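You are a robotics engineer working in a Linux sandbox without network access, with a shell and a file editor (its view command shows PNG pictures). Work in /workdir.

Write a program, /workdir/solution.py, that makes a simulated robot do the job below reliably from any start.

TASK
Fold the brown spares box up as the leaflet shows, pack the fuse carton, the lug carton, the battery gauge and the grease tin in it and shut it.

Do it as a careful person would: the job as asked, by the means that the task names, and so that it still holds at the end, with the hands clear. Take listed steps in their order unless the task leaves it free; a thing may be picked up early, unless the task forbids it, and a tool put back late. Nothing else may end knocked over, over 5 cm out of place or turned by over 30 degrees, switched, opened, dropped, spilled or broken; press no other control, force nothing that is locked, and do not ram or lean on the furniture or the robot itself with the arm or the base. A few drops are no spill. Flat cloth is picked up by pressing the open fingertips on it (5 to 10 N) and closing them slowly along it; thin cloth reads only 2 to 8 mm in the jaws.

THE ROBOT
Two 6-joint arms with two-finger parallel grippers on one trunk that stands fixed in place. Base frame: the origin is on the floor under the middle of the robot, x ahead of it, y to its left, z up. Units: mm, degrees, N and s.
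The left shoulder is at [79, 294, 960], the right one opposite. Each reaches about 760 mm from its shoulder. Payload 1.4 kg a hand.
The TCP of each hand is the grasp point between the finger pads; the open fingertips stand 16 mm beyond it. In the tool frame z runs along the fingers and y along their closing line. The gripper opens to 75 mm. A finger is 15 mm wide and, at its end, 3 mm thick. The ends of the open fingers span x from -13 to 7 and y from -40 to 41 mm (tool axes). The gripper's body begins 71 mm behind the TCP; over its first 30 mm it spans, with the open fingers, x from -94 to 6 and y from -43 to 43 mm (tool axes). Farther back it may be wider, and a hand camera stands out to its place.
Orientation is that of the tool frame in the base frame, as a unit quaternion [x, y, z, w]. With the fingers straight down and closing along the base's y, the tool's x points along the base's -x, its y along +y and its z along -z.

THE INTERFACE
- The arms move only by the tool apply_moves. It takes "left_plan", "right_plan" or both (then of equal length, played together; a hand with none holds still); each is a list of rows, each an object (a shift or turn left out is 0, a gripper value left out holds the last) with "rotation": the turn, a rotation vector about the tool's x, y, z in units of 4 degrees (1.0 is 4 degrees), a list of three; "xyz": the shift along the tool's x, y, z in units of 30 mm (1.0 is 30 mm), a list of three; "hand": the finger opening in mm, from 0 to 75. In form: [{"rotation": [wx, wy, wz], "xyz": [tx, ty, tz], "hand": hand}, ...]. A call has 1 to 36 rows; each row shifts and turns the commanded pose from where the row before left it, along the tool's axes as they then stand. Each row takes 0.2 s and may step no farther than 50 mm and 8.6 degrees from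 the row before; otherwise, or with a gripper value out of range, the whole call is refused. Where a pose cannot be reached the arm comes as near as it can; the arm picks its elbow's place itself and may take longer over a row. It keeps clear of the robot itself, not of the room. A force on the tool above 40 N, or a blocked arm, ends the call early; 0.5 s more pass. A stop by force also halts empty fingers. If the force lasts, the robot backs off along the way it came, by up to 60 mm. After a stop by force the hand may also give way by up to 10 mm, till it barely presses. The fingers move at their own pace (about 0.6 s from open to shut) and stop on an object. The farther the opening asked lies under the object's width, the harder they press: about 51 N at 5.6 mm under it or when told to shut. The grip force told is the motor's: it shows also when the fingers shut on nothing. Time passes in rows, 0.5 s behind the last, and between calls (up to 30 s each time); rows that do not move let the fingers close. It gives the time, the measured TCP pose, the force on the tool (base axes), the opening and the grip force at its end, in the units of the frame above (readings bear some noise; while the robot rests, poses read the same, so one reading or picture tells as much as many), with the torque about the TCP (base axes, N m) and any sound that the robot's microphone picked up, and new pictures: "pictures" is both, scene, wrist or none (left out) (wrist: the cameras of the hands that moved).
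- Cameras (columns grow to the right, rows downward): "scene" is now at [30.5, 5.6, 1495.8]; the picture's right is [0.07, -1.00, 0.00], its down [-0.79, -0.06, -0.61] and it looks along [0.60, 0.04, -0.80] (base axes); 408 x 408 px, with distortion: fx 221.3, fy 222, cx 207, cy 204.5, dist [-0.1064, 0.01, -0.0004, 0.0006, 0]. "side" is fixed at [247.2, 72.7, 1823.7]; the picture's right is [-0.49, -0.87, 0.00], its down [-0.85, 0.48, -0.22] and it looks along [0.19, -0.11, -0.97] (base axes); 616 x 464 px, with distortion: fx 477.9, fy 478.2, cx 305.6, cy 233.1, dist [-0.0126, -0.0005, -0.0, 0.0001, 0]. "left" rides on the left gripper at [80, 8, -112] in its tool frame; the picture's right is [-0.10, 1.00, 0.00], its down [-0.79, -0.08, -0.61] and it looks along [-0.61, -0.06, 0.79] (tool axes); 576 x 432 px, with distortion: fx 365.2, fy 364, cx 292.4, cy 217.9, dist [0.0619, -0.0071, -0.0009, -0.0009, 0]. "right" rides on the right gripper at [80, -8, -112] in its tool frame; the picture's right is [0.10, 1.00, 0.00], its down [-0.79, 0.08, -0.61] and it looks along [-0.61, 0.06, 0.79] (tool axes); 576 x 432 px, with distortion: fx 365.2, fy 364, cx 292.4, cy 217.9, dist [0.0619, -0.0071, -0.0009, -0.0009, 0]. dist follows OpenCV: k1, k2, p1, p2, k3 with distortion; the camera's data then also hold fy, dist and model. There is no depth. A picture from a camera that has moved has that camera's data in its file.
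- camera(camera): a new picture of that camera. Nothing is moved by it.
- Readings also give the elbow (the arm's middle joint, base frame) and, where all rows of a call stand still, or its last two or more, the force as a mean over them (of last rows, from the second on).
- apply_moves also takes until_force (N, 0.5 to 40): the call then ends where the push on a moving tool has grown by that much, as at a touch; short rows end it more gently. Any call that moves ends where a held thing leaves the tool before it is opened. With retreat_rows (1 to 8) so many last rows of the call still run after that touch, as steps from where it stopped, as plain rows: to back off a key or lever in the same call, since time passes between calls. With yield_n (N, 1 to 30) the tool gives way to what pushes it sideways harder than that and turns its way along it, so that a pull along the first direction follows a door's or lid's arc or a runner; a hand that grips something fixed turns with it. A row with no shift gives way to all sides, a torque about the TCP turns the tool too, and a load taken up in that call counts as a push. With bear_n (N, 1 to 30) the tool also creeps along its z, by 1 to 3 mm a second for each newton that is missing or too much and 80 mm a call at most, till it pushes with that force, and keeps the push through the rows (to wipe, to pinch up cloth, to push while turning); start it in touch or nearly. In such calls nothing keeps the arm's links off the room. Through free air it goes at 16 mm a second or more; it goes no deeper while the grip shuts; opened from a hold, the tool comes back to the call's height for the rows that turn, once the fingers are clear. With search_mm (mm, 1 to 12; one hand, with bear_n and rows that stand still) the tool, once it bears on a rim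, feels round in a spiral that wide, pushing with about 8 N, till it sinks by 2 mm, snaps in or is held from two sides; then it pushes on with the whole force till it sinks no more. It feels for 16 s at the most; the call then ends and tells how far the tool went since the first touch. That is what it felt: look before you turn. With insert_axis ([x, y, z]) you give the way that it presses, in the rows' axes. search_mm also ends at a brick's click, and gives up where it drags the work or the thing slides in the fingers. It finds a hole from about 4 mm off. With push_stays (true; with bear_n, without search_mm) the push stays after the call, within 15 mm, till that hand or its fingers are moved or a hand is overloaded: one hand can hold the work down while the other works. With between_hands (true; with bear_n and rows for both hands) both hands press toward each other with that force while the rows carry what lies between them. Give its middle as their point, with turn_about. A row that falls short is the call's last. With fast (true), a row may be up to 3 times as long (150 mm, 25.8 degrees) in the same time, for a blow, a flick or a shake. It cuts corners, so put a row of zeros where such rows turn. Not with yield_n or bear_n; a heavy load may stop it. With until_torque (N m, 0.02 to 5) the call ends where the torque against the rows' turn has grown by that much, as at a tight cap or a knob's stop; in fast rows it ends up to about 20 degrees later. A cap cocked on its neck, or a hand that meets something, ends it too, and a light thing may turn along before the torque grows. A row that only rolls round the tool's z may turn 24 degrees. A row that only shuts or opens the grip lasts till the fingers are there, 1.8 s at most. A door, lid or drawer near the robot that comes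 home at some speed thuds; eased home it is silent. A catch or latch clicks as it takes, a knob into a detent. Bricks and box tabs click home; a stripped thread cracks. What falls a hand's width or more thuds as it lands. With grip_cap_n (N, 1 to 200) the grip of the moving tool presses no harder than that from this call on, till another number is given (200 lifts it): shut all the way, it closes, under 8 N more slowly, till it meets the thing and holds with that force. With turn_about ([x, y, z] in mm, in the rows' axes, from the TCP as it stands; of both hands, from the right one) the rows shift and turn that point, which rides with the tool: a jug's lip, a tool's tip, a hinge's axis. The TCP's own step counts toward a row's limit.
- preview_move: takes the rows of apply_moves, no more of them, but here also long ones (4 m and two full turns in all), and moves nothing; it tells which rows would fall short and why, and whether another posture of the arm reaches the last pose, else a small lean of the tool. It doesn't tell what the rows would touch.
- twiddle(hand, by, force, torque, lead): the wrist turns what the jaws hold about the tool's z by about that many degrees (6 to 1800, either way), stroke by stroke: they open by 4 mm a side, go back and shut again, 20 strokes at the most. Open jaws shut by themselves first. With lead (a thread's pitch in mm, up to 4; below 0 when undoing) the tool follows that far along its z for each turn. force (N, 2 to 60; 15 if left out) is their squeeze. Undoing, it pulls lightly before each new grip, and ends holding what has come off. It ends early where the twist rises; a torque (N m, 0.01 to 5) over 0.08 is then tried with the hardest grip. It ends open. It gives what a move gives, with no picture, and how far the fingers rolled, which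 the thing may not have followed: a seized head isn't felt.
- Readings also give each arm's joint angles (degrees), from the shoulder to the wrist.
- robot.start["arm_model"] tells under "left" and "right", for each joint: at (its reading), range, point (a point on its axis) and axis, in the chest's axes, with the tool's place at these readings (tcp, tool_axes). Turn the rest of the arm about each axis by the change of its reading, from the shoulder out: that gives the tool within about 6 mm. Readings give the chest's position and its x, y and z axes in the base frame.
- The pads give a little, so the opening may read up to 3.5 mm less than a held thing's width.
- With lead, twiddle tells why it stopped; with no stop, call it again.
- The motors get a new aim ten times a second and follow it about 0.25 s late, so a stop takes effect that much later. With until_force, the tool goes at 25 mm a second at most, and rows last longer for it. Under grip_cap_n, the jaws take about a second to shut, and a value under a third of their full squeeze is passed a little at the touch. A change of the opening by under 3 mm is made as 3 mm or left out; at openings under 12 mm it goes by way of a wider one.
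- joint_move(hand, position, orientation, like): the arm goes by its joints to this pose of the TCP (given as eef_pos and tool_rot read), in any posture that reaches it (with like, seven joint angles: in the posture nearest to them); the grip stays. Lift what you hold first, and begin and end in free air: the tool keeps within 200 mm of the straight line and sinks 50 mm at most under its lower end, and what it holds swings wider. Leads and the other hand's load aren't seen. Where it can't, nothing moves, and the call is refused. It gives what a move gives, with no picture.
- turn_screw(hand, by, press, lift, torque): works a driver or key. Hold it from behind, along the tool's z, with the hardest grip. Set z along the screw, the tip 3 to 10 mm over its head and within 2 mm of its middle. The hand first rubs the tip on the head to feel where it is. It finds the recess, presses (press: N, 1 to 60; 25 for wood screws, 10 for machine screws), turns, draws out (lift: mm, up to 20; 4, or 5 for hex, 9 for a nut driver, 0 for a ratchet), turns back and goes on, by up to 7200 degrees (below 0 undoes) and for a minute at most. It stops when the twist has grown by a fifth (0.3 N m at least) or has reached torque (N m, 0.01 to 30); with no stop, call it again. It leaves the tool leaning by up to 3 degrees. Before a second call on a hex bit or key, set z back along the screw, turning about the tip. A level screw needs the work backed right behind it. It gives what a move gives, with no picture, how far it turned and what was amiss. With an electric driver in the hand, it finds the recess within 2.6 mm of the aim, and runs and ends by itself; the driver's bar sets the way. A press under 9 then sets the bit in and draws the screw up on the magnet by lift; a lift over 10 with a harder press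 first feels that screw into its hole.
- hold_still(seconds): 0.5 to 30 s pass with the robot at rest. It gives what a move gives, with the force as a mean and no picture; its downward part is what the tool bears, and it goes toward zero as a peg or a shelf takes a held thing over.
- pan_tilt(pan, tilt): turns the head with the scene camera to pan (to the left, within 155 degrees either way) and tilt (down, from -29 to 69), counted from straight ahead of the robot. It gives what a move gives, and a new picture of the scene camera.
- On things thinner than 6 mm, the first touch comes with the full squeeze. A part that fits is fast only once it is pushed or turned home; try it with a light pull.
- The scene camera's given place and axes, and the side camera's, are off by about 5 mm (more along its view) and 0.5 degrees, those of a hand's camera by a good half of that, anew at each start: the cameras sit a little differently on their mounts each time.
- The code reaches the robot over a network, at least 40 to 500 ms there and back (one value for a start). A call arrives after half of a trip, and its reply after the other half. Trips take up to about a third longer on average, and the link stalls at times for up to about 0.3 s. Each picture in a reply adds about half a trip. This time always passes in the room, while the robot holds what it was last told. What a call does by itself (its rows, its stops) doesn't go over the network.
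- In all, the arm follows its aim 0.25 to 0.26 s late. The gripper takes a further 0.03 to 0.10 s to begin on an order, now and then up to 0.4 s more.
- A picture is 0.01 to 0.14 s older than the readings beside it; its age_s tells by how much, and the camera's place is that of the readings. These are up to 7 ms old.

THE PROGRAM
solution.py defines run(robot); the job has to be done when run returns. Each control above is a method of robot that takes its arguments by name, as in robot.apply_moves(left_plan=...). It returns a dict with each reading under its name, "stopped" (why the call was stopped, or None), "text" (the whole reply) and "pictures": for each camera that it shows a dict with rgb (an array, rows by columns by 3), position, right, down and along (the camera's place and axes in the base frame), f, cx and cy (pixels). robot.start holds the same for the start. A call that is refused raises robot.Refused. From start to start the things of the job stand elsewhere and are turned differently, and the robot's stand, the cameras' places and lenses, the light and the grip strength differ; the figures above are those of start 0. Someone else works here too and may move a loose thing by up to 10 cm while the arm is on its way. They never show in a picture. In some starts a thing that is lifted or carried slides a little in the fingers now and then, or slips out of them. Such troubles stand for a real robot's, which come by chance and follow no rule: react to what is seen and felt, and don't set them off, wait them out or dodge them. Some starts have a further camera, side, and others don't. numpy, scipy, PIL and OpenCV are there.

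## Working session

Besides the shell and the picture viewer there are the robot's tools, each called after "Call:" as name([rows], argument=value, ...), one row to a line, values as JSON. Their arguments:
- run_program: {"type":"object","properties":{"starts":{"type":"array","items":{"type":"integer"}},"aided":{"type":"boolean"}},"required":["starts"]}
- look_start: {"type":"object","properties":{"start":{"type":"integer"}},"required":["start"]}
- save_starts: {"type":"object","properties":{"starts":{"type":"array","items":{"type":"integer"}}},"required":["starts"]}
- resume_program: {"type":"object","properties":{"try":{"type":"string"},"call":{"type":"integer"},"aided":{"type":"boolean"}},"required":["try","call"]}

Start 0 reads:
time: 0.0
left_eef_pos: [339.3, 200.0, 952.0]
left_tool_rot: [0.002, 1.0, -0.002, -0.002]
left_force: [-1.1, 0.6, -0.5]
left_ft_torque: [-0.03, 0.01, 0.02]
left_gripper_width: 75.0
left_gripper_force: 0.0
left_joint angles: [17.0, 14.8, 0.0, 94.2, 71.1, 89.7, 16.9]
left_elbow: [144.0, 273.7, 1214.9]
right_eef_pos: [276.0, -442.2, 996.2]
right_tool_rot: [0.003, 1.0, -0.006, -0.002]
right_force: [0.2, 0.4, -0.6]
right_ft_torque: [0.04, 0.03, -0.02]
right_gripper_width: 75.0
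right_gripper_force: 0.1
right_joint angles: [-28.3, 5.2, 0.0, 95.5, 79.2, 90.7, -27.9]
right_elbow: [99.1, -321.0, 1223.0]
chest position: [0.1, -0.2, 960.0]
chest axes: [[1.0, -0.0004, 0.0], [0.0004, 1.0, 0.0], [0.0, 0.0, 1.0]]
head pan, tilt: [4.2, 52.7]
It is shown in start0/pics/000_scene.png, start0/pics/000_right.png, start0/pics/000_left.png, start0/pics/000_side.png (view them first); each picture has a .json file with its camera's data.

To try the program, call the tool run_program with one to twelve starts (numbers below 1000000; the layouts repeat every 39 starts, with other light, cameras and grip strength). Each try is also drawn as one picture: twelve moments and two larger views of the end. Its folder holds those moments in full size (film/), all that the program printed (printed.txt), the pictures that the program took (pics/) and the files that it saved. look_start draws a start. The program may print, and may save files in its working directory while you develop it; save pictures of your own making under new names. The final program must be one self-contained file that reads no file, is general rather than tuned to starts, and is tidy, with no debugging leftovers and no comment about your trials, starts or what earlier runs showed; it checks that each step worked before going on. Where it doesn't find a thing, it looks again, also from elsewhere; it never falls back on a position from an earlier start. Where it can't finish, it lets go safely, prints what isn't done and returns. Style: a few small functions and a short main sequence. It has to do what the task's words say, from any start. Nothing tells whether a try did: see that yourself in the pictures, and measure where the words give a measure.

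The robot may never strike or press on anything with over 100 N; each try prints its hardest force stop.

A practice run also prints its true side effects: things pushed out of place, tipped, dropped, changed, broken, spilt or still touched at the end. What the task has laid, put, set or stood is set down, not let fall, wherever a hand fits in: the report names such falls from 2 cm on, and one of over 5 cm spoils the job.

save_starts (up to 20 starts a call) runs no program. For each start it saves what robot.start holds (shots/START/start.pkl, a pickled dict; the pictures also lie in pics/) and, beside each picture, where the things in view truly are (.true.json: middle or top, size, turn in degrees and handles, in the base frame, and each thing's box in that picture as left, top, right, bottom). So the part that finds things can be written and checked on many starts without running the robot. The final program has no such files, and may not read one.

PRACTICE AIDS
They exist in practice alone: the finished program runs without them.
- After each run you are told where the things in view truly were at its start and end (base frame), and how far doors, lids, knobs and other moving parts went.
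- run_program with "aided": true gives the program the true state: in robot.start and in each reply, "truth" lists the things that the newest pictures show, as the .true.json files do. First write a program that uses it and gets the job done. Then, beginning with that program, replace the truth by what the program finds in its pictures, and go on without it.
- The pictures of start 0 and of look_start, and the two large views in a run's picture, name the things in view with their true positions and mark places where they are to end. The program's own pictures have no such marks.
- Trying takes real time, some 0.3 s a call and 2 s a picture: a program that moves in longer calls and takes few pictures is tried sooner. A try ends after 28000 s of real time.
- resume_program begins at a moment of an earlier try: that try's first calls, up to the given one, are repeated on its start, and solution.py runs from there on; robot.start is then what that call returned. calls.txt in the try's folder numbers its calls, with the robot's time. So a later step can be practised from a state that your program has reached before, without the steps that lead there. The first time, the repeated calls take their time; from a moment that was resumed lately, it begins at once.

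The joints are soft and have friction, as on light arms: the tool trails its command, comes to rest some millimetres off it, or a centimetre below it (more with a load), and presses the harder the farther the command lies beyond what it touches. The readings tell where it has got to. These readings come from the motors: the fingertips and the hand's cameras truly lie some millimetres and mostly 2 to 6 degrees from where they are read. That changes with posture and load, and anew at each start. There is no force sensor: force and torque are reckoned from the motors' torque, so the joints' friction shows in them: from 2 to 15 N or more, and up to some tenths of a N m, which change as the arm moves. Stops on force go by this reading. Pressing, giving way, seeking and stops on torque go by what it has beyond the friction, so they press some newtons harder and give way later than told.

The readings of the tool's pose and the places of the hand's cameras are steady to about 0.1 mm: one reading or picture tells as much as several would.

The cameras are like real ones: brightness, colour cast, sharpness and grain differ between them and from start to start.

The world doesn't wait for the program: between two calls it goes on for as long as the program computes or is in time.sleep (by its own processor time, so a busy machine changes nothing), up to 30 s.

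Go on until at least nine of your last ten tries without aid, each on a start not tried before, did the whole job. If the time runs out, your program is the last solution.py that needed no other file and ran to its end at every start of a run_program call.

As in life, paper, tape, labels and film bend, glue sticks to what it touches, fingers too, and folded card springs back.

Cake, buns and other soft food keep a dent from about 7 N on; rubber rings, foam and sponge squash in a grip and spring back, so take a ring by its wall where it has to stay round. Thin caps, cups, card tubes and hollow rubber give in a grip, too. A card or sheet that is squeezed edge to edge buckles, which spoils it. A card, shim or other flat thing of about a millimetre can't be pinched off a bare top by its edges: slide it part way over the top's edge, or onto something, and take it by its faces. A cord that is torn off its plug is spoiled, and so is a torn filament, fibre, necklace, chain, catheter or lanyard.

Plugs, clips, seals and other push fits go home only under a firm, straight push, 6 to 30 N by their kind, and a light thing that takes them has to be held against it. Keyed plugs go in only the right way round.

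```bash
cd /workdir; ls -laR . | head -50; nproc; free -g; python3 -c "import cv2, numpy, scipy; print(cv2.__version__, numpy.__version__, scipy.__version__)"
```

```text
.:
total 16
drwxr-xr-x  4 agent agent 4096 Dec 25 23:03 .
drwxr-xr-x 22 root  root  4096 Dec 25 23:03 ..
drwxr-xr-x  2 agent agent 4096 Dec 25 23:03 pics
drwxr-xr-x  3 agent agent 4096 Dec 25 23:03 start0

./pics:
total 8
drwxr-xr-x 2 agent agent 4096 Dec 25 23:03 .
drwxr-xr-x 4 agent agent 4096 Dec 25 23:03 ..

./start0:
total 12
drwxr-xr-x 3 agent agent 4096 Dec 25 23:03 .
drwxr-xr-x 4 agent agent 4096 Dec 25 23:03 ..
drwxr-xr-x 2 agent agent 4096 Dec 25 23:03 pics

./start0/pics:
total 1296
drwxr-xr-x 2 agent agent   4096 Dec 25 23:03 .
drwxr-xr-x 3 agent agent   4096 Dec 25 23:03 ..
-rw-r--r-- 1 agent agent    276 Jan  1  1970 000_left.json
-rw-r--r-- 1 agent agent 323619 Jan  1  1970 000_left.png
-rw-r--r-- 1 agent agent    278 Jan  1  1970 000_right.json
-rw-r--r-- 1 agent agent 262294 Jan  1  1970 000_right.png
-rw-r--r-- 1 agent agent    268 Jan  1  1970 000_scene.json
-rw-r--r-- 1 agent agent 286937 Jan  1  1970 000_scene.png
-rw-r--r-- 1 agent agent    273 Jan  1  1970 000_side.json
-rw-r--r-- 1 agent agent 415832 Jan  1  1970 000_side.png
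2
               total        used        free      shared  buff/cache   available
Mem:               3           0           3           0           0           3
Swap:              0           0           0
4.12.0 2.3.5 1.16.1
```

View /workdir/start0/pics/000_scene.png

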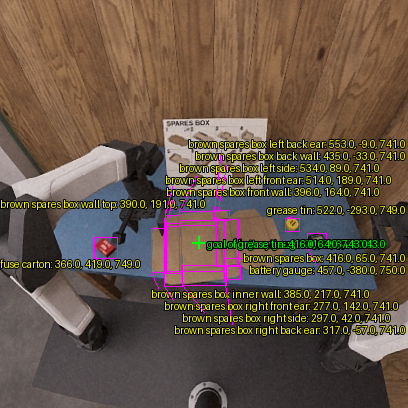

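View /workdir/start0/pics/000_side.png

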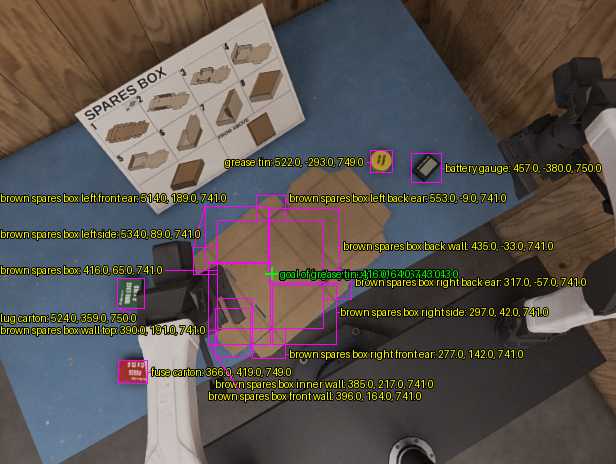

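View /workdir/start0/pics/000_left.png

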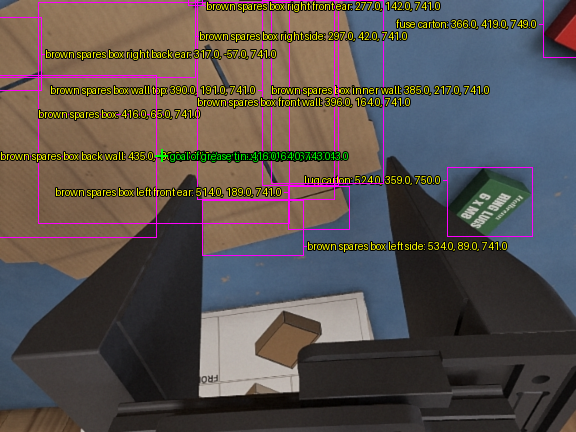

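View /workdir/start0/pics/000_right.png

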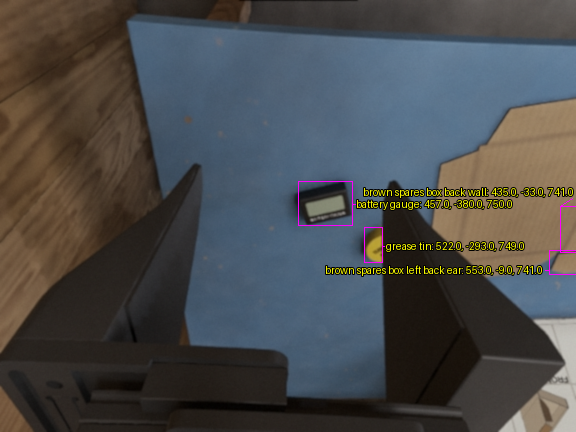

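Call:
save_starts(starts=[0,1,2,3,4,5,6,7,8,9,10,11,12,13,14,15,16,17,18,19])

```text
shots/0: start.pkl, pics/000_scene.true.json, pics/000_right.true.json, pics/000_left.true.json, pics/000_side.true.json
shots/1: start.pkl, pics/000_scene.true.json, pics/000_right.true.json, pics/000_left.true.json, pics/000_side.true.json
shots/2: start.pkl, pics/000_scene.true.json, pics/000_right.true.json, pics/000_left.true.json, pics/000_side.true.json
shots/3: start.pkl, pics/000_scene.true.json, pics/000_right.true.json, pics/000_left.true.json, pics/000_side.true.json
shots/4: start.pkl, pics/000_scene.true.json, pics/000_right.true.json, pics/000_left.true.json, pics/000_side.true.json
shots/5: start.pkl, pics/000_scene.true.json, pics/000_right.true.json, pics/000_left.true.json, pics/000_side.true.json
shots/6: start.pkl, pics/000_scene.true.json, pics/000_right.true.json, pics/000_left.true.json, pics/000_side.true.json
shots/7: start.pkl, pics/000_scene.true.json, pics/000_right.true.json, pics/000_left.true.json, pics/000_side.true.json
shots/8: start.pkl, pics/000_scene.true.json, pics/000_right.true.json, pics/000_left.true.json, pics/000_side.true.json
shots/9: start.pkl, pics/000_scene.true.json, pics/000_right.true.json, pics/000_left.true.json, pics/000_side.true.json
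shots/10: start.pkl, pics/000_scene.true.json, pics/000_right.true.json, pics/000_left.true.json, pics/000_side.true.json
shots/11: start.pkl, pics/000_scene.true.json, pics/000_right.true.json, pics/000_left.true.json, pics/000_side.true.json
shots/12: start.pkl, pics/000_scene.true.json, pics/000_right.true.json, pics/000_left.true.json, pics/000_side.true.json
shots/13: start.pkl, pics/000_scene.true.json, pics/000_right.true.json, pics/000_left.true.json, pics/000_side.true.json
shots/14: start.pkl, pics/000_scene.true.json, pics/000_right.true.json, pics/000_left.true.json, pics/000_side.true.json
shots/15: start.pkl, pics/000_scene.true.json, pics/000_right.true.json, pics/000_left.true.json, pics/000_side.true.json
shots/16: start.pkl, pics/000_scene.true.json, pics/000_right.true.json, pics/000_left.true.json, pics/000_side.true.json
shots/17: start.pkl, pics/000_scene.true.json, pics/000_right.true.json, pics/000_left.true.json, pics/000_side.true.json
shots/18: start.pkl, pics/000_scene.true.json, pics/000_right.true.json, pics/000_left.true.json, pics/000_side.true.json
shots/19: start.pkl, pics/000_scene.true.json, pics/000_right.true.json, pics/000_left.true.json, pics/000_side.true.json
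```

```bash
cd /workdir; cat start0/pics/*.json; ls -R shots | head -40; ls pics | head
```

```text
{"position": [260.3, 209.5, 1063.8], "right": [0.1021, 0.9948, -0.004], "down": [0.789, -0.0785, 0.6093], "along": [0.6058, -0.0655, -0.7929], "f": 365.2, "cx": 292.4, "cy": 217.9, "fy": 364.0, "dist": [0.0619, -0.0071, -0.0009, -0.0009, 0], "model": "radial", "age_s": 0.037}{"position": [196.3, -448.3, 1109.3], "right": [-0.0894, 0.9959, -0.0118], "down": [0.7894, 0.0781, 0.6089], "along": [0.6073, 0.0451, -0.7932], "f": 365.2, "cx": 292.4, "cy": 217.9, "fy": 364.0, "dist": [0.0619, -0.0071, -0.0009, -0.0009, 0], "model": "radial", "age_s": 0.022}{"position": [30.5, 5.6, 1495.8], "right": [0.0732, -0.9973, 0.0], "down": [-0.7928, -0.0582, -0.6067], "along": [0.605, 0.0444, -0.795], "f": 221.3, "cx": 207.0, "cy": 204.5, "fy": 222.0, "dist": [-0.1064, 0.01, -0.0004, 0.0006, 0], "model": "radial", "age_s": 0.036}{"position": [247.2, 72.7, 1823.7], "right": [-0.4888, -0.8724, 0.0], "down": [-0.8505, 0.4765, -0.2227], "along": [0.1943, -0.1089, -0.9749], "f": 477.9, "cx": 305.6, "cy": 233.1, "fy": 478.2, "dist": [-0.0126, -0.0005, -0.0, 0.0001, 0], "model": "radial", "age_s": 0.018}shots:
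0
1
10
11
12
13
14
15
16
17
18
19
2
3
4
5
6
7
8
9

shots/0:
pics
start.pkl

shots/0/pics:
000_left.json
000_left.png
000_left.true.json
000_right.json
000_right.png
000_right.true.json
000_scene.json
000_scene.png
000_scene.true.json
000_side.json
000_side.png
000_side.true.json
```

Call:
save_starts(starts=[20,21,22,23,24,25,26,27,28,29,30,31,32,33,34,35,36,37,38])

```text
shots/20: start.pkl, pics/000_scene.true.json, pics/000_right.true.json, pics/000_left.true.json, pics/000_side.true.json
shots/21: start.pkl, pics/000_scene.true.json, pics/000_right.true.json, pics/000_left.true.json, pics/000_side.true.json
shots/22: start.pkl, pics/000_scene.true.json, pics/000_right.true.json, pics/000_left.true.json, pics/000_side.true.json
shots/23: start.pkl, pics/000_scene.true.json, pics/000_right.true.json, pics/000_left.true.json, pics/000_side.true.json
shots/24: start.pkl, pics/000_scene.true.json, pics/000_right.true.json, pics/000_left.true.json, pics/000_side.true.json
shots/25: start.pkl, pics/000_scene.true.json, pics/000_right.true.json, pics/000_left.true.json, pics/000_side.true.json
shots/26: start.pkl, pics/000_scene.true.json, pics/000_right.true.json, pics/000_left.true.json, pics/000_side.true.json
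shots/27: start.pkl, pics/000_scene.true.json, pics/000_right.true.json, pics/000_left.true.json, pics/000_side.true.json
shots/28: start.pkl, pics/000_scene.true.json, pics/000_right.true.json, pics/000_left.true.json, pics/000_side.true.json
shots/29: start.pkl, pics/000_scene.true.json, pics/000_right.true.json, pics/000_left.true.json, pics/000_side.true.json
shots/30: start.pkl, pics/000_scene.true.json, pics/000_right.true.json, pics/000_left.true.json, pics/000_side.true.json
shots/31: start.pkl, pics/000_scene.true.json, pics/000_right.true.json, pics/000_left.true.json, pics/000_side.true.json
shots/32: start.pkl, pics/000_scene.true.json, pics/000_right.true.json, pics/000_left.true.json, pics/000_side.true.json
shots/33: start.pkl, pics/000_scene.true.json, pics/000_right.true.json, pics/000_left.true.json, pics/000_side.true.json
shots/34: start.pkl, pics/000_scene.true.json, pics/000_right.true.json, pics/000_left.true.json, pics/000_side.true.json
shots/35: start.pkl, pics/000_scene.true.json, pics/000_right.true.json, pics/000_left.true.json, pics/000_side.true.json
shots/36: start.pkl, pics/000_scene.true.json, pics/000_right.true.json, pics/000_left.true.json, pics/000_side.true.json
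shots/37: start.pkl, pics/000_scene.true.json, pics/000_right.true.json, pics/000_left.true.json, pics/000_side.true.json
shots/38: start.pkl, pics/000_scene.true.json, pics/000_right.true.json, pics/000_left.true.json, pics/000_side.true.json
```

```bash
cd /workdir; cat shots/0/pics/000_side.true.json; echo; python3 -c "
import pickle
s=pickle.load(open('shots/0/start.pkl','rb'))
for k,v in s.items():
    if k=='pictures':
        for c,p in v.items(): print(c,{a:(b if a!='rgb' else b.shape) for a,b in p.items()})
    else: print(k,':',v)
"
```

```text
{"time_s": 0.0, "things": [{"name": "brown spares box", "centre": [416.0, 65.0, 741.0], "size": [193.0, 153.0, 3.0], "yaw": -169.0, "tilt": 0, "foot_top_z": [740.0, 743.0], "box": [217, 220, 323, 328]}, {"name": "fuse carton", "centre": [366.0, 419.0, 749.0], "size": [70.0, 45.0, 18.0], "yaw": 59.0, "tilt": 0, "foot_top_z": [740.0, 758.0], "box": [118, 360, 147, 383]}, {"name": "brown spares box inside", "top": [416.0, 64.0, 743.0], "size": [166.0, 116.0], "yaw": -169.0}, {"name": "lug carton", "centre": [524.0, 359.0, 750.0], "size": [65.0, 48.0, 20.0], "yaw": -31.0, "tilt": 0, "foot_top_z": [740.0, 760.0], "box": [117, 278, 144, 308]}, {"name": "battery gauge", "centre": [457.0, -380.0, 750.0], "size": [58.0, 42.0, 20.0], "yaw": 108.0, "tilt": 0, "foot_top_z": [740.0, 760.0], "box": [411, 153, 441, 182]}, {"name": "grease tin", "centre": [522.0, -293.0, 749.0], "size": [50.0, 50.0, 19.0], "yaw": 139.0, "tilt": 0, "foot_top_z": [740.0, 759.0], "box": [370, 150, 392, 172]}, {"name": "brown spares box inner wall", "centre": [385.0, 217.0, 741.0], "handles": [[382.0, 233.0, 741.0]], "moves": "turns", "axis": [0.98, 0.2, 0.0], "pivot": [390.0, 194.0, 741.0], "now": 0.0, "shut_open": [90.0, 0.0], "box": [215, 308, 250, 356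]}, {"name": "brown spares box wall top", "centre": [390.0, 191.0, 741.0], "moves": "turns", "axis": [0.98, 0.2, 0.0], "pivot": [391.0, 188.0, 741.0], "now": -0.0, "shut_open": [90.0, 0.0], "box": [217, 298, 252, 344]}, {"name": "brown spares box front wall", "centre": [396.0, 164.0, 741.0], "moves": "turns", "axis": [0.98, 0.2, 0.0], "pivot": [401.0, 140.0, 741.0], "now": -0.0, "shut_open": [90.0, 0.0], "box": [208, 263, 270, 344]}, {"name": "brown spares box right front ear", "centre": [277.0, 142.0, 741.0], "handles": [[277.0, 165.0, 741.0]], "moves": "turns", "axis": [0.98, 0.2, 0.0], "pivot": [282.0, 113.0, 741.0], "now": -0.0, "shut_open": [90.0, 0.0], "box": [252, 328, 285, 358]}, {"name": "brown spares box right side", "centre": [297.0, 42.0, 741.0], "moves": "turns", "axis": [-0.2, 0.98, 0.0], "pivot": [321.0, 46.0, 741.0], "now": 0.0, "shut_open": [90.0, 0.0], "box": [272, 285, 336, 344]}, {"name": "brown spares box left front ear", "centre": [514.0, 189.0, 741.0], "handles": [[500.0, 210.0, 741.0]], "moves": "turns", "axis": [0.98, 0.2, 0.0], "pivot": [520.0, 161.0, 741.0], "now": -0.0, "shut_open": [90.0, 0.0], "box": [193, 247, 217, 274]}, {"name": "brown spares box left side", "centre": [534.0, 89.0, 741.0], "moves": "turns", "axis": [0.2, -0.98, 0.0], "pivot": [510.0, 84.0, 741.0], "now": 0.0, "shut_open": [90.0, 0.0], "box": [205, 206, 268, 262]}, {"name": "brown spares box back wall", "centre": [435.0, -33.0, 741.0], "moves": "turns", "axis": [-0.98, -0.2, 0.0], "pivot": [431.0, -10.0, 741.0], "now": -0.0, "shut_open": [90.0, 0.0], "box": [269, 208, 339, 283]}, {"name": "brown spares box right back ear", "centre": [317.0, -57.0, 741.0], "handles": [[325.0, -76.0, 741.0]], "moves": "turns", "axis": [-0.98, -0.2, 0.0], "pivot": [311.0, -30.0, 741.0], "now":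 0.0, "shut_open": [90.0, 0.0], "box": [323, 270, 351, 299]}, {"name": "brown spares box left back ear", "centre": [553.0, -9.0, 741.0], "handles": [[548.0, -31.0, 741.0]], "moves": "turns", "axis": [-0.98, -0.2, 0.0], "pivot": [549.0, 17.0, 741.0], "now": 0.0, "shut_open": [90.0, 0.0], "box": [256, 195, 285, 220]}]}
stopped : None
text : time: 0.0
left_eef_pos: [339.3, 200.0, 952.0]
left_tool_rot: [0.002, 1.0, -0.002, -0.002]
left_force: [-1.1, 0.6, -0.5]
left_ft_torque: [-0.03, 0.01, 0.02]
left_gripper_width: 75.0
left_gripper_force: 0.0
left_joint angles: [17.0, 14.8, 0.0, 94.2, 71.1, 89.7, 16.9]
left_elbow: [144.0, 273.7, 1214.9]
right_eef_pos: [276.0, -442.2, 996.2]
right_tool_rot: [0.003, 1.0, -0.006, -0.002]
right_force: [0.2, 0.4, -0.6]
right_ft_torque: [0.04, 0.03, -0.02]
right_gripper_width: 75.0
right_gripper_force: 0.1
right_joint angles: [-28.3, 5.2, 0.0, 95.5, 79.2, 90.7, -27.9]
right_elbow: [99.1, -321.0, 1223.0]
chest position: [0.1, -0.2, 960.0]
chest axes: [[1.0, -0.0004, 0.0], [0.0004, 1.0, 0.0], [0.0, 0.0, 1.0]]
head pan, tilt: [4.2, 52.7]
time : 0.0
left_eef_pos : [339.3, 200.0, 952.0]
left_tool_rot : [0.002, 1.0, -0.002, -0.002]
left_force : [-1.1, 0.6, -0.5]
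left_ft_torque : [-0.03, 0.01, 0.02]
left_gripper_width : 75.0
left_gripper_force : 0.0
left_joint angles : [17.0, 14.8, 0.0, 94.2, 71.1, 89.7, 16.9]
left_elbow : [144.0, 273.7, 1214.9]
right_eef_pos : [276.0, -442.2, 996.2]
right_tool_rot : [0.003, 1.0, -0.006, -0.002]
right_force : [0.2, 0.4, -0.6]
right_ft_torque : [0.04, 0.03, -0.02]
right_gripper_width : 75.0
right_gripper_force : 0.1
right_joint angles : [-28.3, 5.2, 0.0, 95.5, 79.2, 90.7, -27.9]
right_elbow : [99.1, -321.0, 1223.0]
chest position : [0.1, -0.2, 960.0]
chest axes : [[1.0, -0.0004, 0.0], [0.0004, 1.0, 0.0], [0.0, 0.0, 1.0]]
head pan, tilt : [4.2, 52.7]
scene {'position': array([  30.5,    5.6, 1495.8]), 'right': array([ 0.0732, -0.9973,  0.    ]), 'down': array([-0.7928, -0.0582, -0.6067]), 'along': array([ 0.605 ,  0.0444, -0.795 ]), 'f': 221.3, 'cx': 207.0, 'cy': 204.5, 'fy': 222.0, 'dist': array([-0.1064,  0.01  , -0.0004,  0.0006,  0.    ]), 'model': 'radial', 'age_s': 0.036, 'rgb': (408, 408, 3)}
right {'position': array([ 196.3, -448.3, 1109.3]), 'right': array([-0.0894,  0.9959, -0.0118]), 'down': array([0.7894, 0.0781, 0.6089]), 'along': array([ 0.6073,  0.0451, -0.7932]), 'f': 365.2, 'cx': 292.4, 'cy': 217.9, 'fy': 364.0, 'dist': array([ 0.0619, -0.0071, -0.0009, -0.0009,  0.    ]), 'model': 'radial', 'age_s': 0.022, 'rgb': (432, 576, 3)}
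left {'position': array([ 260.3,  209.5, 1063.8]), 'right': array([ 0.1021,  0.9948, -0.004 ]), 'down': array([ 0.789 , -0.0785,  0.6093]), 'along': array([ 0.6058, -0.0655, -0.7929]), 'f': 365.2, 'cx': 292.4, 'cy': 217.9, 'fy': 364.0, 'dist': array([ 0.0619, -0.0071, -0.0009, -0.0009,  0.    ]), 'model': 'radial', 'age_s': 0.037, 'rgb': (432, 576, 3)}
side {'position': array([ 247.2,   72.7, 1823.7]), 'right': array([-0.4888, -0.8724,  0.    ]), 'down': array([-0.8505,  0.4765, -0.2227]), 'along': array([ 0.1943, -0.1089, -0.9749]), 'f': 477.9, 'cx': 305.6, 'cy': 233.1, 'fy': 478.2, 'dist': array([-0.0126, -0.0005, -0.    ,  0.0001,  0.    ]), 'model': 'radial', 'age_s': 0.018, 'rgb': (464, 616, 3)}
arm_model : {'left': {'at': [17.03, 14.84, 0.0, 94.24, 71.07, 89.69, 16.9], 'range': [[-148.0, 173.0], [-88.0, 118.0], [0.0, 0.0], [2.0, 175.0], [-88.0, 88.0], [2.0, 178.0], [-118.0, 118.0]], 'point': [[60.0, 300.0, -40.9], [79.1, 294.1, 0.0], [79.1, 294.1, 0.0], [143.8, 274.3, 255.2], [383.9, 200.8, 231.8], [421.5, 189.3, 157.8], [383.6, 200.7, 122.5]], 'axis': [[0.0, 0.0, -1.0], [0.2929, 0.9562, 0.0], [0.0, 0.0, 0.0], [0.2929, 0.9562, 0.0], [0.2929, 0.9562, 0.0], [0.9562, -0.2929, -0.0025], [0.004, 0.0044, 1.0]], 'slides': [False, False, False, False, False, False, False], 'tcp': [339.1, 200.2, -8.3], 'tool_axes': [[-1.0, 0.0023, 0.0039], [0.0023, 1.0, -0.0044], [-0.004, -0.0044, -1.0]]}, 'right': {'at': [-28.27, 5.2, 0.0, 95.46, 79.15, 90.71, -27.95], 'range': [[-148.0, 173.0], [-88.0, 118.0], [0.0, 0.0], [2.0, 175.0], [-88.0, 88.0], [2.0, 178.0], [-118.0, 118.0]], 'point': [[60.0, -300.0, -40.9], [77.6, -309.5, 0.0], [77.6, -309.5, 0.0], [98.7, -320.8, 262.9], [320.5, -440.1, 276.6], [355.5, -458.9, 202.7], [320.6, -440.7, 167.3]], 'axis': [[0.0, 0.0, 1.0], [0.4737, 0.8807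, 0.0], [0.0, 0.0, 0.0], [0.4737, 0.8807, 0.0], [0.4737, 0.8807, 0.0], [-0.8807, 0.4737, -0.0032], [-0.0031, -0.0125, -0.9999]], 'slides': [False, False, False, False, False, False, False], 'tcp': [276.2, -442.0, 36.4], 'tool_axes': [[-1.0, 0.0057, 0.003], [0.0057, 0.9999, -0.0125], [-0.0031, -0.0125, -0.9999]]}}
```

View /workdir/shots/0/pics/000_side.png

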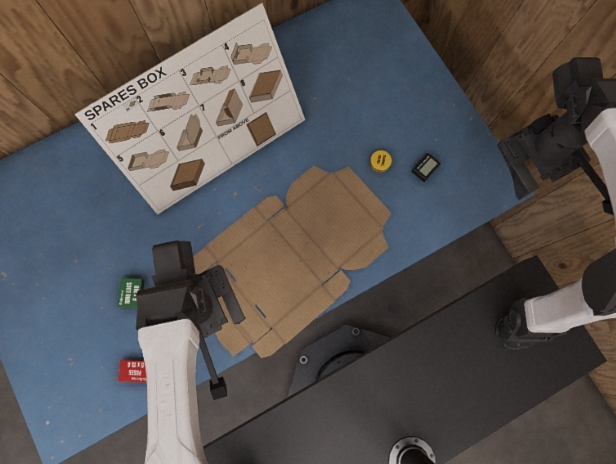

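```bash
cd /workdir; cat > /tmp/sum.py <<'E'
import json,pickle,glob
for s in range(39):
    th={}
    for c in ['side','scene','left','right']:
        try: j=json.load(open(f'shots/{s}/pics/000_{c}.true.json'))
        except: continue
        for t in j['things']: th.setdefault(t['name'],t)
    st=pickle.load(open(f'shots/{s}/start.pkl','rb'))
    b=th['brown spares box']
    print(s,b['centre'],b['size'],b['yaw'],th['brown spares box inside']['size'],list(st['pictures']), st['left_eef_pos'],st['right_eef_pos'],st['chest position'],st['head pan, tilt'])
    print('    ',[(n[:4],t['centre'][:2],t['size'],t['yaw']) for n,t in th.items() if not n.startswith('brown')])
E
python3 /tmp/sum.py
python3 -c "
import cv2,numpy as np
ims=[cv2.imread(f'shots/{s}/pics/000_scene.png') for s in range(12)]
print([i.shape for i in ims])
ims=[cv2.resize(i,(408,408)) for i in ims]
cv2.imwrite('/tmp/m.png',np.vstack([np.hstack(ims[i*4:i*4+4]) for i in range(3)]))
"
```

```text
0 [416.0, 65.0, 741.0] [193.0, 153.0, 3.0] -169.0 [166.0, 116.0] ['scene', 'right', 'left', 'side'] [339.3, 200.0, 952.0] [276.0, -442.2, 996.2] [0.1, -0.2, 960.0] [4.2, 52.7]
     [('fuse', [366.0, 419.0], [70.0, 45.0, 18.0], 59.0), ('lug ', [524.0, 359.0], [65.0, 48.0, 20.0], -31.0), ('batt', [457.0, -380.0], [58.0, 42.0, 20.0], 108.0), ('grea', [522.0, -293.0], [50.0, 50.0, 19.0], 139.0)]
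1 [319.0, 90.0, 741.0] [193.0, 153.0, 3.0] 176.0 [166.0, 116.0] ['scene', 'right', 'left', 'side'] [287.8, 166.7, 983.0] [311.7, -115.0, 951.9] [0.0, 0.0, 960.0] [4.6, 61.3]
     [('fuse', [310.0, 347.0], [70.0, 45.0, 18.0], -131.0), ('lug ', [359.0, 444.0], [65.0, 48.0, 20.0], -39.0), ('batt', [385.0, -407.0], [58.0, 42.0, 20.0], -174.0), ('grea', [508.0, -290.0], [50.0, 50.0, 19.0], -113.0)]
2 [439.0, 100.0, 741.0] [193.0, 153.0, 3.0] -156.0 [166.0, 116.0] ['scene', 'right', 'left', 'side'] [322.0, 228.9, 1005.9] [253.8, -97.9, 1011.7] [-0.1, 0.0, 960.2] [3.9, 61.4]
     [('fuse', [561.0, 364.0], [70.0, 45.0, 18.0], -77.0), ('lug ', [405.0, 357.0], [65.0, 48.0, 20.0], -117.0), ('batt', [330.0, -270.0], [58.0, 42.0, 20.0], 120.0), ('grea', [483.0, -333.0], [50.0, 50.0, 19.0], 4.0)]
3 [395.0, 60.0, 741.0] [193.0, 153.0, 3.0] 11.0 [166.0, 116.0] ['scene', 'right', 'left', 'side'] [304.2, 254.0, 951.8] [270.8, -22.4, 952.8] [0.1, -0.1, 959.9] [17.8, 64.4]
     [('fuse', [478.0, 471.0], [70.0, 45.0, 18.0], -136.0), ('lug ', [299.0, 533.0], [65.0, 48.0, 20.0], -26.0), ('batt', [371.0, -257.0], [58.0, 42.0, 20.0], 48.0), ('grea', [263.0, -168.0], [50.0, 50.0, 19.0], -119.0)]
4 [499.0, 61.0, 741.0] [193.0, 153.0, 3.0] -179.0 [166.0, 116.0] ['scene', 'right', 'left', 'side'] [322.4, 230.8, 990.4] [323.1, -87.6, 951.6] [-0.1, -0.1, 960.1] [8.9, 60.3]
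     [('fuse', [437.0, 458.0], [70.0, 45.0, 18.0], -142.0), ('lug ', [388.0, 312.0], [65.0, 48.0, 20.0], -87.0), ('batt', [380.0, -229.0], [58.0, 42.0, 20.0], -163.0), ('grea', [493.0, -338.0], [50.0, 50.0, 19.0], 16.0)]
5 [367.0, -42.0, 741.0] [193.0, 153.0, 3.0] 169.0 [166.0, 116.0] ['scene', 'right', 'left', 'side'] [313.2, 112.5, 952.2] [336.4, -205.6, 951.5] [0.0, 0.1, 960.0] [-2.0, 61.7]
     [('fuse', [310.0, 313.0], [70.0, 45.0, 18.0], -57.0), ('lug ', [483.0, 388.0], [65.0, 48.0, 20.0], -91.0), ('batt', [499.0, -364.0], [58.0, 42.0, 20.0], -20.0), ('grea', [405.0, -412.0], [50.0, 50.0, 19.0], -101.0)]
6 [370.0, 4.0, 741.0] [193.0, 153.0, 3.0] -14.0 [166.0, 116.0] ['scene', 'right', 'left', 'side'] [307.1, 126.5, 953.5] [261.2, -81.2, 1000.1] [0.1, 0.1, 960.1] [2.1, 60.3]
     [('fuse', [219.0, 288.0], [70.0, 45.0, 18.0], 50.0), ('lug ', [345.0, 387.0], [65.0, 48.0, 20.0], 42.0), ('batt', [235.0, -315.0], [58.0, 42.0, 20.0], 54.0), ('grea', [404.0, -262.0], [50.0, 50.0, 19.0], 175.0)]
7 [388.0, 128.0, 741.0] [193.0, 153.0, 3.0] -153.0 [166.0, 116.0] ['scene', 'right', 'left', 'side'] [369.4, 200.7, 951.1] [361.2, -481.6, 952.2] [-0.1, -0.1, 959.9] [2.4, 62.0]
     [('fuse', [267.0, 338.0], [70.0, 45.0, 18.0], -85.0), ('lug ', [358.0, 361.0], [65.0, 48.0, 20.0], -44.0), ('batt', [376.0, -373.0], [58.0, 42.0, 20.0], 95.0), ('grea', [575.0, -278.0], [50.0, 50.0, 19.0], 144.0)]
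8 [422.0, 78.0, 741.0] [193.0, 153.0, 3.0] -37.0 [166.0, 116.0] ['scene', 'right', 'left', 'side'] [306.0, 251.9, 952.7] [299.4, -395.1, 949.5] [-0.1, 0.0, 960.0] [16.1, 60.3]
     [('fuse', [303.0, 544.0], [70.0, 45.0, 18.0], 173.0), ('lug ', [391.0, 525.0], [65.0, 48.0, 20.0], 90.0), ('batt', [343.0, -198.0], [58.0, 42.0, 20.0], -2.0), ('grea', [547.0, -223.0], [50.0, 50.0, 19.0], -158.0)]
9 [408.0, 29.0, 741.0] [193.0, 153.0, 3.0] -13.0 [166.0, 116.0] ['scene', 'right', 'left', 'side'] [320.8, 233.3, 952.4] [320.1, -90.3, 952.8] [0.1, 0.0, 960.0] [10.9, 61.5]
     [('fuse', [533.0, 390.0], [70.0, 45.0, 18.0], -64.0), ('lug ', [343.0, 433.0], [65.0, 48.0, 20.0], -126.0), ('batt', [345.0, -242.0], [58.0, 42.0, 20.0], 178.0), ('grea', [457.0, -271.0], [50.0, 50.0, 19.0], -176.0)]
10 [430.0, -117.0, 741.0] [193.0, 153.0, 3.0] -11.0 [166.0, 116.0] ['scene', 'right', 'left', 'side'] [326.9, 76.9, 952.2] [360.4, -159.0, 952.6] [0.0, -0.2, 959.9] [-5.0, 58.3]
     [('fuse', [434.0, 293.0], [70.0, 45.0, 18.0], -169.0), ('lug ', [615.0, 373.0], [65.0, 48.0, 20.0], -146.0), ('batt', [460.0, -381.0], [58.0, 42.0, 20.0], -79.0), ('grea', [595.0, -325.0], [50.0, 50.0, 19.0], 30.0)]
11 [385.0, 181.0, 741.0] [193.0, 153.0, 3.0] -148.0 [166.0, 116.0] ['scene', 'right', 'left', 'side'] [261.7, 294.7, 1019.1] [272.7, -22.6, 951.1] [0.1, 0.2, 959.9] [10.4, 64.1]
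     [('fuse', [408.0, 466.0], [70.0, 45.0, 18.0], -50.0), ('lug ', [289.0, 441.0], [65.0, 48.0, 20.0], 53.0), ('batt', [357.0, -307.0], [58.0, 42.0, 20.0], -119.0), ('grea', [282.0, -63.0], [50.0, 50.0, 19.0], 32.0)]
12 [452.0, -10.0, 741.0] [193.0, 153.0, 3.0] 160.0 [166.0, 116.0] ['scene', 'right', 'left', 'side'] [301.2, 141.4, 972.8] [323.7, -526.3, 952.9] [-0.1, 0.0, 959.9] [-4.8, 68.8]
     [('fuse', [320.0, 346.0], [70.0, 45.0, 18.0], -150.0), ('lug ', [531.0, 390.0], [65.0, 48.0, 20.0], 166.0), ('batt', [582.0, -325.0], [58.0, 42.0, 20.0], -118.0), ('grea', [401.0, -422.0], [50.0, 50.0, 19.0], 86.0)]
13 [367.0, 98.0, 741.0] [193.0, 153.0, 3.0] -157.0 [166.0, 116.0] ['scene', 'right', 'left', 'side'] [324.4, 224.0, 950.8] [267.7, -55.1, 951.6] [0.1, 0.1, 960.0] [13.1, 63.7]
     [('fuse', [278.0, 399.0], [70.0, 45.0, 18.0], 85.0), ('lug ', [536.0, 266.0], [65.0, 48.0, 20.0], -102.0), ('batt', [533.0, -243.0], [58.0, 42.0, 20.0], -172.0), ('grea', [256.0, -155.0], [50.0, 50.0, 19.0], -76.0)]
14 [404.0, 86.0, 741.0] [193.0, 153.0, 3.0] 143.0 [166.0, 116.0] ['scene', 'right', 'left', 'side'] [347.5, 186.2, 951.2] [287.2, -422.4, 978.1] [0.1, -0.0, 959.9] [2.3, 57.9]
     [('fuse', [454.0, 372.0], [70.0, 45.0, 18.0], 44.0), ('lug ', [296.0, 426.0], [65.0, 48.0, 20.0], -36.0), ('batt', [245.0, -343.0], [58.0, 42.0, 20.0], 32.0), ('grea', [630.0, -173.0], [50.0, 50.0, 19.0], 119.0)]
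15 [469.0, 219.0, 742.0] [193.0, 153.0, 3.0] -154.0 [166.0, 116.0] ['scene', 'right', 'left', 'side'] [302.2, 252.0, 1002.7] [307.4, -377.9, 946.4] [0.0, -0.1, 960.0] [19.8, 48.4]
     [('fuse', [394.0, 507.0], [70.0, 45.0, 18.0], -105.0), ('lug ', [550.0, 574.0], [65.0, 48.0, 20.0], 144.0), ('batt', [494.0, -172.0], [58.0, 42.0, 20.0], -145.0), ('grea', [606.0, -201.0], [50.0, 50.0, 19.0], 44.0)]
16 [501.0, 18.0, 741.0] [193.0, 153.0, 3.0] -5.0 [166.0, 116.0] ['scene', 'right', 'left', 'side'] [307.5, 128.8, 953.0] [309.3, -125.5, 953.3] [0.0, -0.0, 959.9] [-2.0, 61.4]
     [('fuse', [321.0, 224.0], [70.0, 45.0, 18.0], -119.0), ('lug ', [390.0, 381.0], [65.0, 48.0, 20.0], 123.0), ('batt', [484.0, -320.0], [58.0, 42.0, 20.0], -131.0), ('grea', [372.0, -406.0], [50.0, 50.0, 19.0], -21.0)]
17 [521.0, 92.0, 741.0] [193.0, 153.0, 3.0] -166.0 [166.0, 116.0] ['scene', 'right', 'left', 'side'] [319.9, 234.4, 951.7] [279.9, -435.0, 983.2] [0.1, -0.1, 960.0] [3.5, 51.4]
     [('fuse', [490.0, 477.0], [70.0, 45.0, 18.0], 95.0), ('lug ', [646.0, 430.0], [65.0, 48.0, 20.0], 131.0), ('batt', [472.0, -341.0], [58.0, 42.0, 20.0], 127.0), ('grea', [564.0, -354.0], [50.0, 50.0, 19.0], 141.0)]
18 [472.0, 127.0, 741.0] [193.0, 153.0, 3.0] -164.0 [166.0, 116.0] ['scene', 'right', 'left', 'side'] [334.2, 212.7, 988.0] [318.5, -101.8, 951.3] [0.2, 0.2, 959.9] [7.9, 59.9]
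     [('fuse', [333.0, 399.0], [70.0, 45.0, 18.0], 114.0), ('lug ', [553.0, 341.0], [65.0, 48.0, 20.0], -3.0), ('batt', [589.0, -297.0], [58.0, 42.0, 20.0], -24.0), ('grea', [395.0, -316.0], [50.0, 50.0, 19.0], 51.0)]
19 [443.0, 35.0, 741.0] [193.0, 153.0, 3.0] -172.0 [166.0, 116.0] ['scene', 'right', 'left', 'side'] [345.1, 196.3, 952.3] [320.2, -98.5, 952.8] [0.1, 0.1, 959.9] [0.9, 63.0]
     [('fuse', [422.0, 412.0], [70.0, 45.0, 18.0], 51.0), ('lug ', [288.0, 296.0], [65.0, 48.0, 20.0], 79.0), ('batt', [296.0, -311.0], [58.0, 42.0, 20.0], -1.0), ('grea', [452.0, -392.0], [50.0, 50.0, 19.0], 41.0)]
20 [528.0, 100.0, 741.0] [193.0, 153.0, 3.0] 157.0 [166.0, 116.0] ['scene', 'right', 'left', 'side'] [307.5, 133.9, 980.2] [345.0, -497.5, 951.9] [-0.0, -0.1, 959.8] [2.5, 52.4]
     [('fuse', [377.0, 299.0], [70.0, 45.0, 18.0], -170.0), ('lug ', [718.0, 323.0], [65.0, 48.0, 20.0], 84.0), ('batt', [680.0, -226.0], [58.0, 42.0, 20.0], 56.0), ('grea', [560.0, -322.0], [50.0, 50.0, 19.0], 140.0)]
21 [438.0, 224.0, 741.0] [193.0, 153.0, 3.0] 164.0 [166.0, 116.0] ['scene', 'right', 'left', 'side'] [304.0, 324.0, 951.3] [272.3, -2.6, 952.0] [0.0, 0.1, 960.0] [19.5, 63.1]
     [('fuse', [368.0, 482.0], [70.0, 45.0, 18.0], -144.0), ('lug ', [485.0, 449.0], [65.0, 48.0, 20.0], -74.0), ('batt', [356.0, -191.0], [58.0, 42.0, 20.0], 11.0), ('grea', [273.0, -133.0], [50.0, 50.0, 19.0], 112.0)]
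22 [494.0, 141.0, 741.0] [193.0, 153.0, 3.0] -180.0 [166.0, 116.0] ['scene', 'right', 'left', 'side'] [340.3, 315.3, 953.0] [271.6, 2.1, 952.6] [-0.0, 0.1, 959.8] [17.8, 61.8]
     [('fuse', [321.0, 367.0], [70.0, 45.0, 18.0], -89.0), ('lug ', [345.0, 619.0], [65.0, 48.0, 20.0], 70.0), ('batt', [325.0, -111.0], [58.0, 42.0, 20.0], 32.0), ('grea', [508.0, -265.0], [50.0, 50.0, 19.0], 54.0)]
23 [345.0, 222.0, 741.0] [193.0, 153.0, 3.0] 149.0 [166.0, 116.0] ['scene', 'right', 'left', 'side'] [269.3, 291.1, 1015.7] [310.2, -373.8, 984.6] [0.0, 0.1, 960.0] [13.7, 60.1]
     [('fuse', [254.0, 491.0], [70.0, 45.0, 18.0], 162.0), ('lug ', [397.0, 516.0], [65.0, 48.0, 20.0], 98.0), ('batt', [486.0, -303.0], [58.0, 42.0, 20.0], 90.0), ('grea', [571.0, -219.0], [50.0, 50.0, 19.0], 50.0)]
24 [506.0, 231.0, 741.0] [193.0, 153.0, 3.0] 175.0 [166.0, 116.0] ['scene', 'right', 'left', 'side'] [311.0, 244.9, 987.1] [268.1, -28.1, 952.4] [-0.1, 0.1, 960.1] [10.6, 56.8]
     [('fuse', [415.0, 484.0], [70.0, 45.0, 18.0], 38.0), ('lug ', [534.0, 491.0], [65.0, 48.0, 20.0], -22.0), ('batt', [454.0, -149.0], [58.0, 42.0, 20.0], -156.0), ('grea', [498.0, -251.0], [50.0, 50.0, 19.0], 164.0)]
25 [554.0, 115.0, 741.0] [193.0, 153.0, 3.0] 160.0 [166.0, 116.0] ['scene', 'right', 'left', 'side'] [291.5, 164.5, 983.0] [326.1, -77.8, 951.6] [-0.2, 0.1, 959.9] [0.0, 56.7]
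     [('fuse', [435.0, 382.0], [70.0, 45.0, 18.0], 105.0), ('lug ', [561.0, 446.0], [65.0, 48.0, 20.0], -48.0), ('batt', [424.0, -261.0], [58.0, 42.0, 20.0], 106.0), ('grea', [545.0, -389.0], [50.0, 50.0, 19.0], 54.0)]
26 [510.0, 138.0, 741.0] [193.0, 153.0, 3.0] 154.0 [166.0, 116.0] ['scene', 'right', 'left', 'side'] [313.4, 287.9, 951.2] [297.6, -408.3, 1005.6] [-0.0, 0.1, 959.9] [15.4, 55.4]
     [('fuse', [542.0, 558.0], [70.0, 45.0, 18.0], -5.0), ('lug ', [569.0, 439.0], [65.0, 48.0, 20.0], 2.0), ('batt', [660.0, -157.0], [58.0, 42.0, 20.0], -119.0), ('grea', [577.0, -249.0], [50.0, 50.0, 19.0], -95.0)]
27 [505.0, 104.0, 741.0] [193.0, 153.0, 3.0] -156.0 [166.0, 116.0] ['scene', 'right', 'left', 'side'] [250.3, 480.1, 981.8] [321.2, -79.9, 953.4] [0.0, -0.1, 960.0] [-0.6, 49.9]
     [('fuse', [512.0, 329.0], [70.0, 45.0, 18.0], -168.0), ('lug ', [672.0, 309.0], [65.0, 48.0, 20.0], 66.0), ('batt', [400.0, -303.0], [58.0, 42.0, 20.0], -73.0), ('grea', [517.0, -355.0], [50.0, 50.0, 19.0], 159.0)]
28 [341.0, -16.0, 741.0] [193.0, 153.0, 3.0] 166.0 [166.0, 116.0] ['scene', 'right', 'left', 'side'] [256.3, 89.7, 997.3] [356.6, -168.7, 952.8] [-0.0, -0.1, 960.0] [-8.2, 64.3]
     [('fuse', [239.0, 320.0], [70.0, 45.0, 18.0], -65.0), ('lug ', [510.0, 255.0], [65.0, 48.0, 20.0], 150.0), ('batt', [262.0, -405.0], [58.0, 42.0, 20.0], -130.0), ('grea', [457.0, -391.0], [50.0, 50.0, 19.0], 173.0)]
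29 [418.0, 68.0, 741.0] [193.0, 153.0, 3.0] 165.0 [166.0, 116.0] ['scene', 'right', 'left', 'side'] [280.6, 178.4, 989.5] [288.8, -426.4, 998.0] [0.0, 0.2, 959.8] [7.4, 60.6]
     [('fuse', [353.0, 467.0], [70.0, 45.0, 18.0], 36.0), ('lug ', [565.0, 408.0], [65.0, 48.0, 20.0], 29.0), ('batt', [593.0, -176.0], [58.0, 42.0, 20.0], -140.0), ('grea', [473.0, -332.0], [50.0, 50.0, 19.0], -37.0)]
30 [401.0, 118.0, 741.0] [193.0, 153.0, 3.0] 140.0 [166.0, 116.0] ['scene', 'right', 'left', 'side'] [314.3, 242.8, 1020.4] [272.3, -34.0, 951.1] [-0.0, -0.1, 959.9] [12.1, 59.5]
     [('fuse', [422.0, 456.0], [70.0, 45.0, 18.0], -131.0), ('lug ', [594.0, 386.0], [65.0, 48.0, 20.0], 14.0), ('batt', [421.0, -231.0], [58.0, 42.0, 20.0], 108.0), ('grea', [583.0, -252.0], [50.0, 50.0, 19.0], 35.0)]
31 [507.0, 116.0, 741.0] [193.0, 153.0, 3.0] -176.0 [166.0, 116.0] ['scene', 'right', 'left', 'side'] [341.5, 197.0, 951.0] [268.1, -53.8, 951.5] [0.0, -0.0, 959.9] [2.8, 59.2]
     [('fuse', [374.0, 384.0], [70.0, 45.0, 18.0], -87.0), ('lug ', [449.0, 391.0], [65.0, 48.0, 20.0], -102.0), ('batt', [367.0, -271.0], [58.0, 42.0, 20.0], -100.0), ('grea', [459.0, -280.0], [50.0, 50.0, 19.0], -168.0)]
32 [479.0, 92.0, 741.0] [193.0, 153.0, 3.0] 154.0 [166.0, 116.0] ['scene', 'right', 'left', 'side'] [341.2, 200.8, 971.5] [321.4, -87.3, 951.8] [0.1, -0.0, 960.0] [2.4, 59.2]
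     [('fuse', [569.0, 419.0], [70.0, 45.0, 18.0], -62.0), ('lug ', [382.0, 342.0], [65.0, 48.0, 20.0], -174.0), ('batt', [536.0, -354.0], [58.0, 42.0, 20.0], 115.0), ('grea', [436.0, -304.0], [50.0, 50.0, 19.0], 116.0)]
33 [465.0, -25.0, 741.0] [193.0, 153.0, 3.0] -174.0 [166.0, 116.0] ['scene', 'right', 'left', 'side'] [266.6, 55.1, 952.5] [304.9, -551.8, 953.0] [0.1, -0.2, 960.0] [-8.9, 58.2]
     [('fuse', [378.0, 274.0], [70.0, 45.0, 18.0], -88.0), ('lug ', [563.0, 288.0], [65.0, 48.0, 20.0], 34.0), ('batt', [499.0, -423.0], [58.0, 42.0, 20.0], -146.0), ('grea', [359.0, -382.0], [50.0, 50.0, 19.0], -58.0)]
34 [438.0, 29.0, 741.0] [193.0, 153.0, 3.0] 176.0 [166.0, 116.0] ['scene', 'right', 'left', 'side'] [324.0, 525.2, 951.8] [350.0, -181.6, 951.6] [-0.0, 0.1, 960.0] [1.6, 68.8]
     [('fuse', [313.0, 402.0], [70.0, 45.0, 18.0], -31.0), ('lug ', [545.0, 356.0], [65.0, 48.0, 20.0], -77.0), ('batt', [351.0, -420.0], [58.0, 42.0, 20.0], -124.0), ('grea', [555.0, -393.0], [50.0, 50.0, 19.0], -16.0)]
35 [506.0, 91.0, 741.0] [193.0, 153.0, 3.0] -174.0 [166.0, 116.0] ['scene', 'right', 'left', 'side'] [255.2, 469.0, 1013.7] [334.7, -513.8, 952.5] [-0.0, -0.0, 959.9] [-0.9, 51.2]
     [('fuse', [510.0, 393.0], [70.0, 45.0, 18.0], 126.0), ('lug ', [418.0, 312.0], [65.0, 48.0, 20.0], -87.0), ('batt', [521.0, -421.0], [58.0, 42.0, 20.0], 92.0), ('grea', [720.0, -405.0], [50.0, 50.0, 19.0], -179.0)]
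36 [426.0, 44.0, 741.0] [193.0, 153.0, 3.0] 141.0 [166.0, 116.0] ['scene', 'right', 'left', 'side'] [257.3, 473.0, 1020.9] [258.5, -86.2, 999.1] [0.1, 0.0, 960.0] [-1.4, 61.2]
     [('fuse', [361.0, 333.0], [70.0, 45.0, 18.0], 87.0), ('lug ', [597.0, 315.0], [65.0, 48.0, 20.0], 170.0), ('batt', [303.0, -345.0], [58.0, 42.0, 20.0], -104.0), ('grea', [405.0, -280.0], [50.0, 50.0, 19.0], 167.0)]
37 [378.0, 85.0, 741.0] [193.0, 153.0, 3.0] 149.0 [166.0, 116.0] ['scene', 'right', 'left', 'side'] [328.1, 212.7, 952.4] [320.7, -89.2, 952.0] [-0.2, 0.1, 960.1] [6.2, 64.8]
     [('fuse', [368.0, 317.0], [70.0, 45.0, 18.0], 36.0), ('lug ', [392.0, 462.0], [65.0, 48.0, 20.0], -105.0), ('batt', [290.0, -327.0], [58.0, 42.0, 20.0], -136.0), ('grea', [484.0, -286.0], [50.0, 50.0, 19.0], -137.0)]
38 [343.0, -5.0, 741.0] [193.0, 153.0, 3.0] -168.0 [166.0, 116.0] ['scene', 'right', 'left', 'side'] [314.2, 115.6, 986.7] [303.1, -139.2, 987.8] [0.1, 0.1, 960.0] [-12.3, 63.0]
     [('fuse', [302.0, 289.0], [70.0, 45.0, 18.0], 123.0), ('lug ', [467.0, 270.0], [65.0, 48.0, 20.0], 3.0), ('batt', [244.0, -471.0], [58.0, 42.0, 20.0], -125.0), ('grea', [543.0, -339.0], [50.0, 50.0, 19.0], -88.0)]
[(408, 408, 3), (408, 408, 3), (408, 408, 3), (408, 408, 3), (408, 408, 3), (408, 408, 3), (408, 408, 3), (408, 408, 3), (408, 408, 3), (408, 408, 3), (408, 408, 3), (408, 408, 3)]
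```

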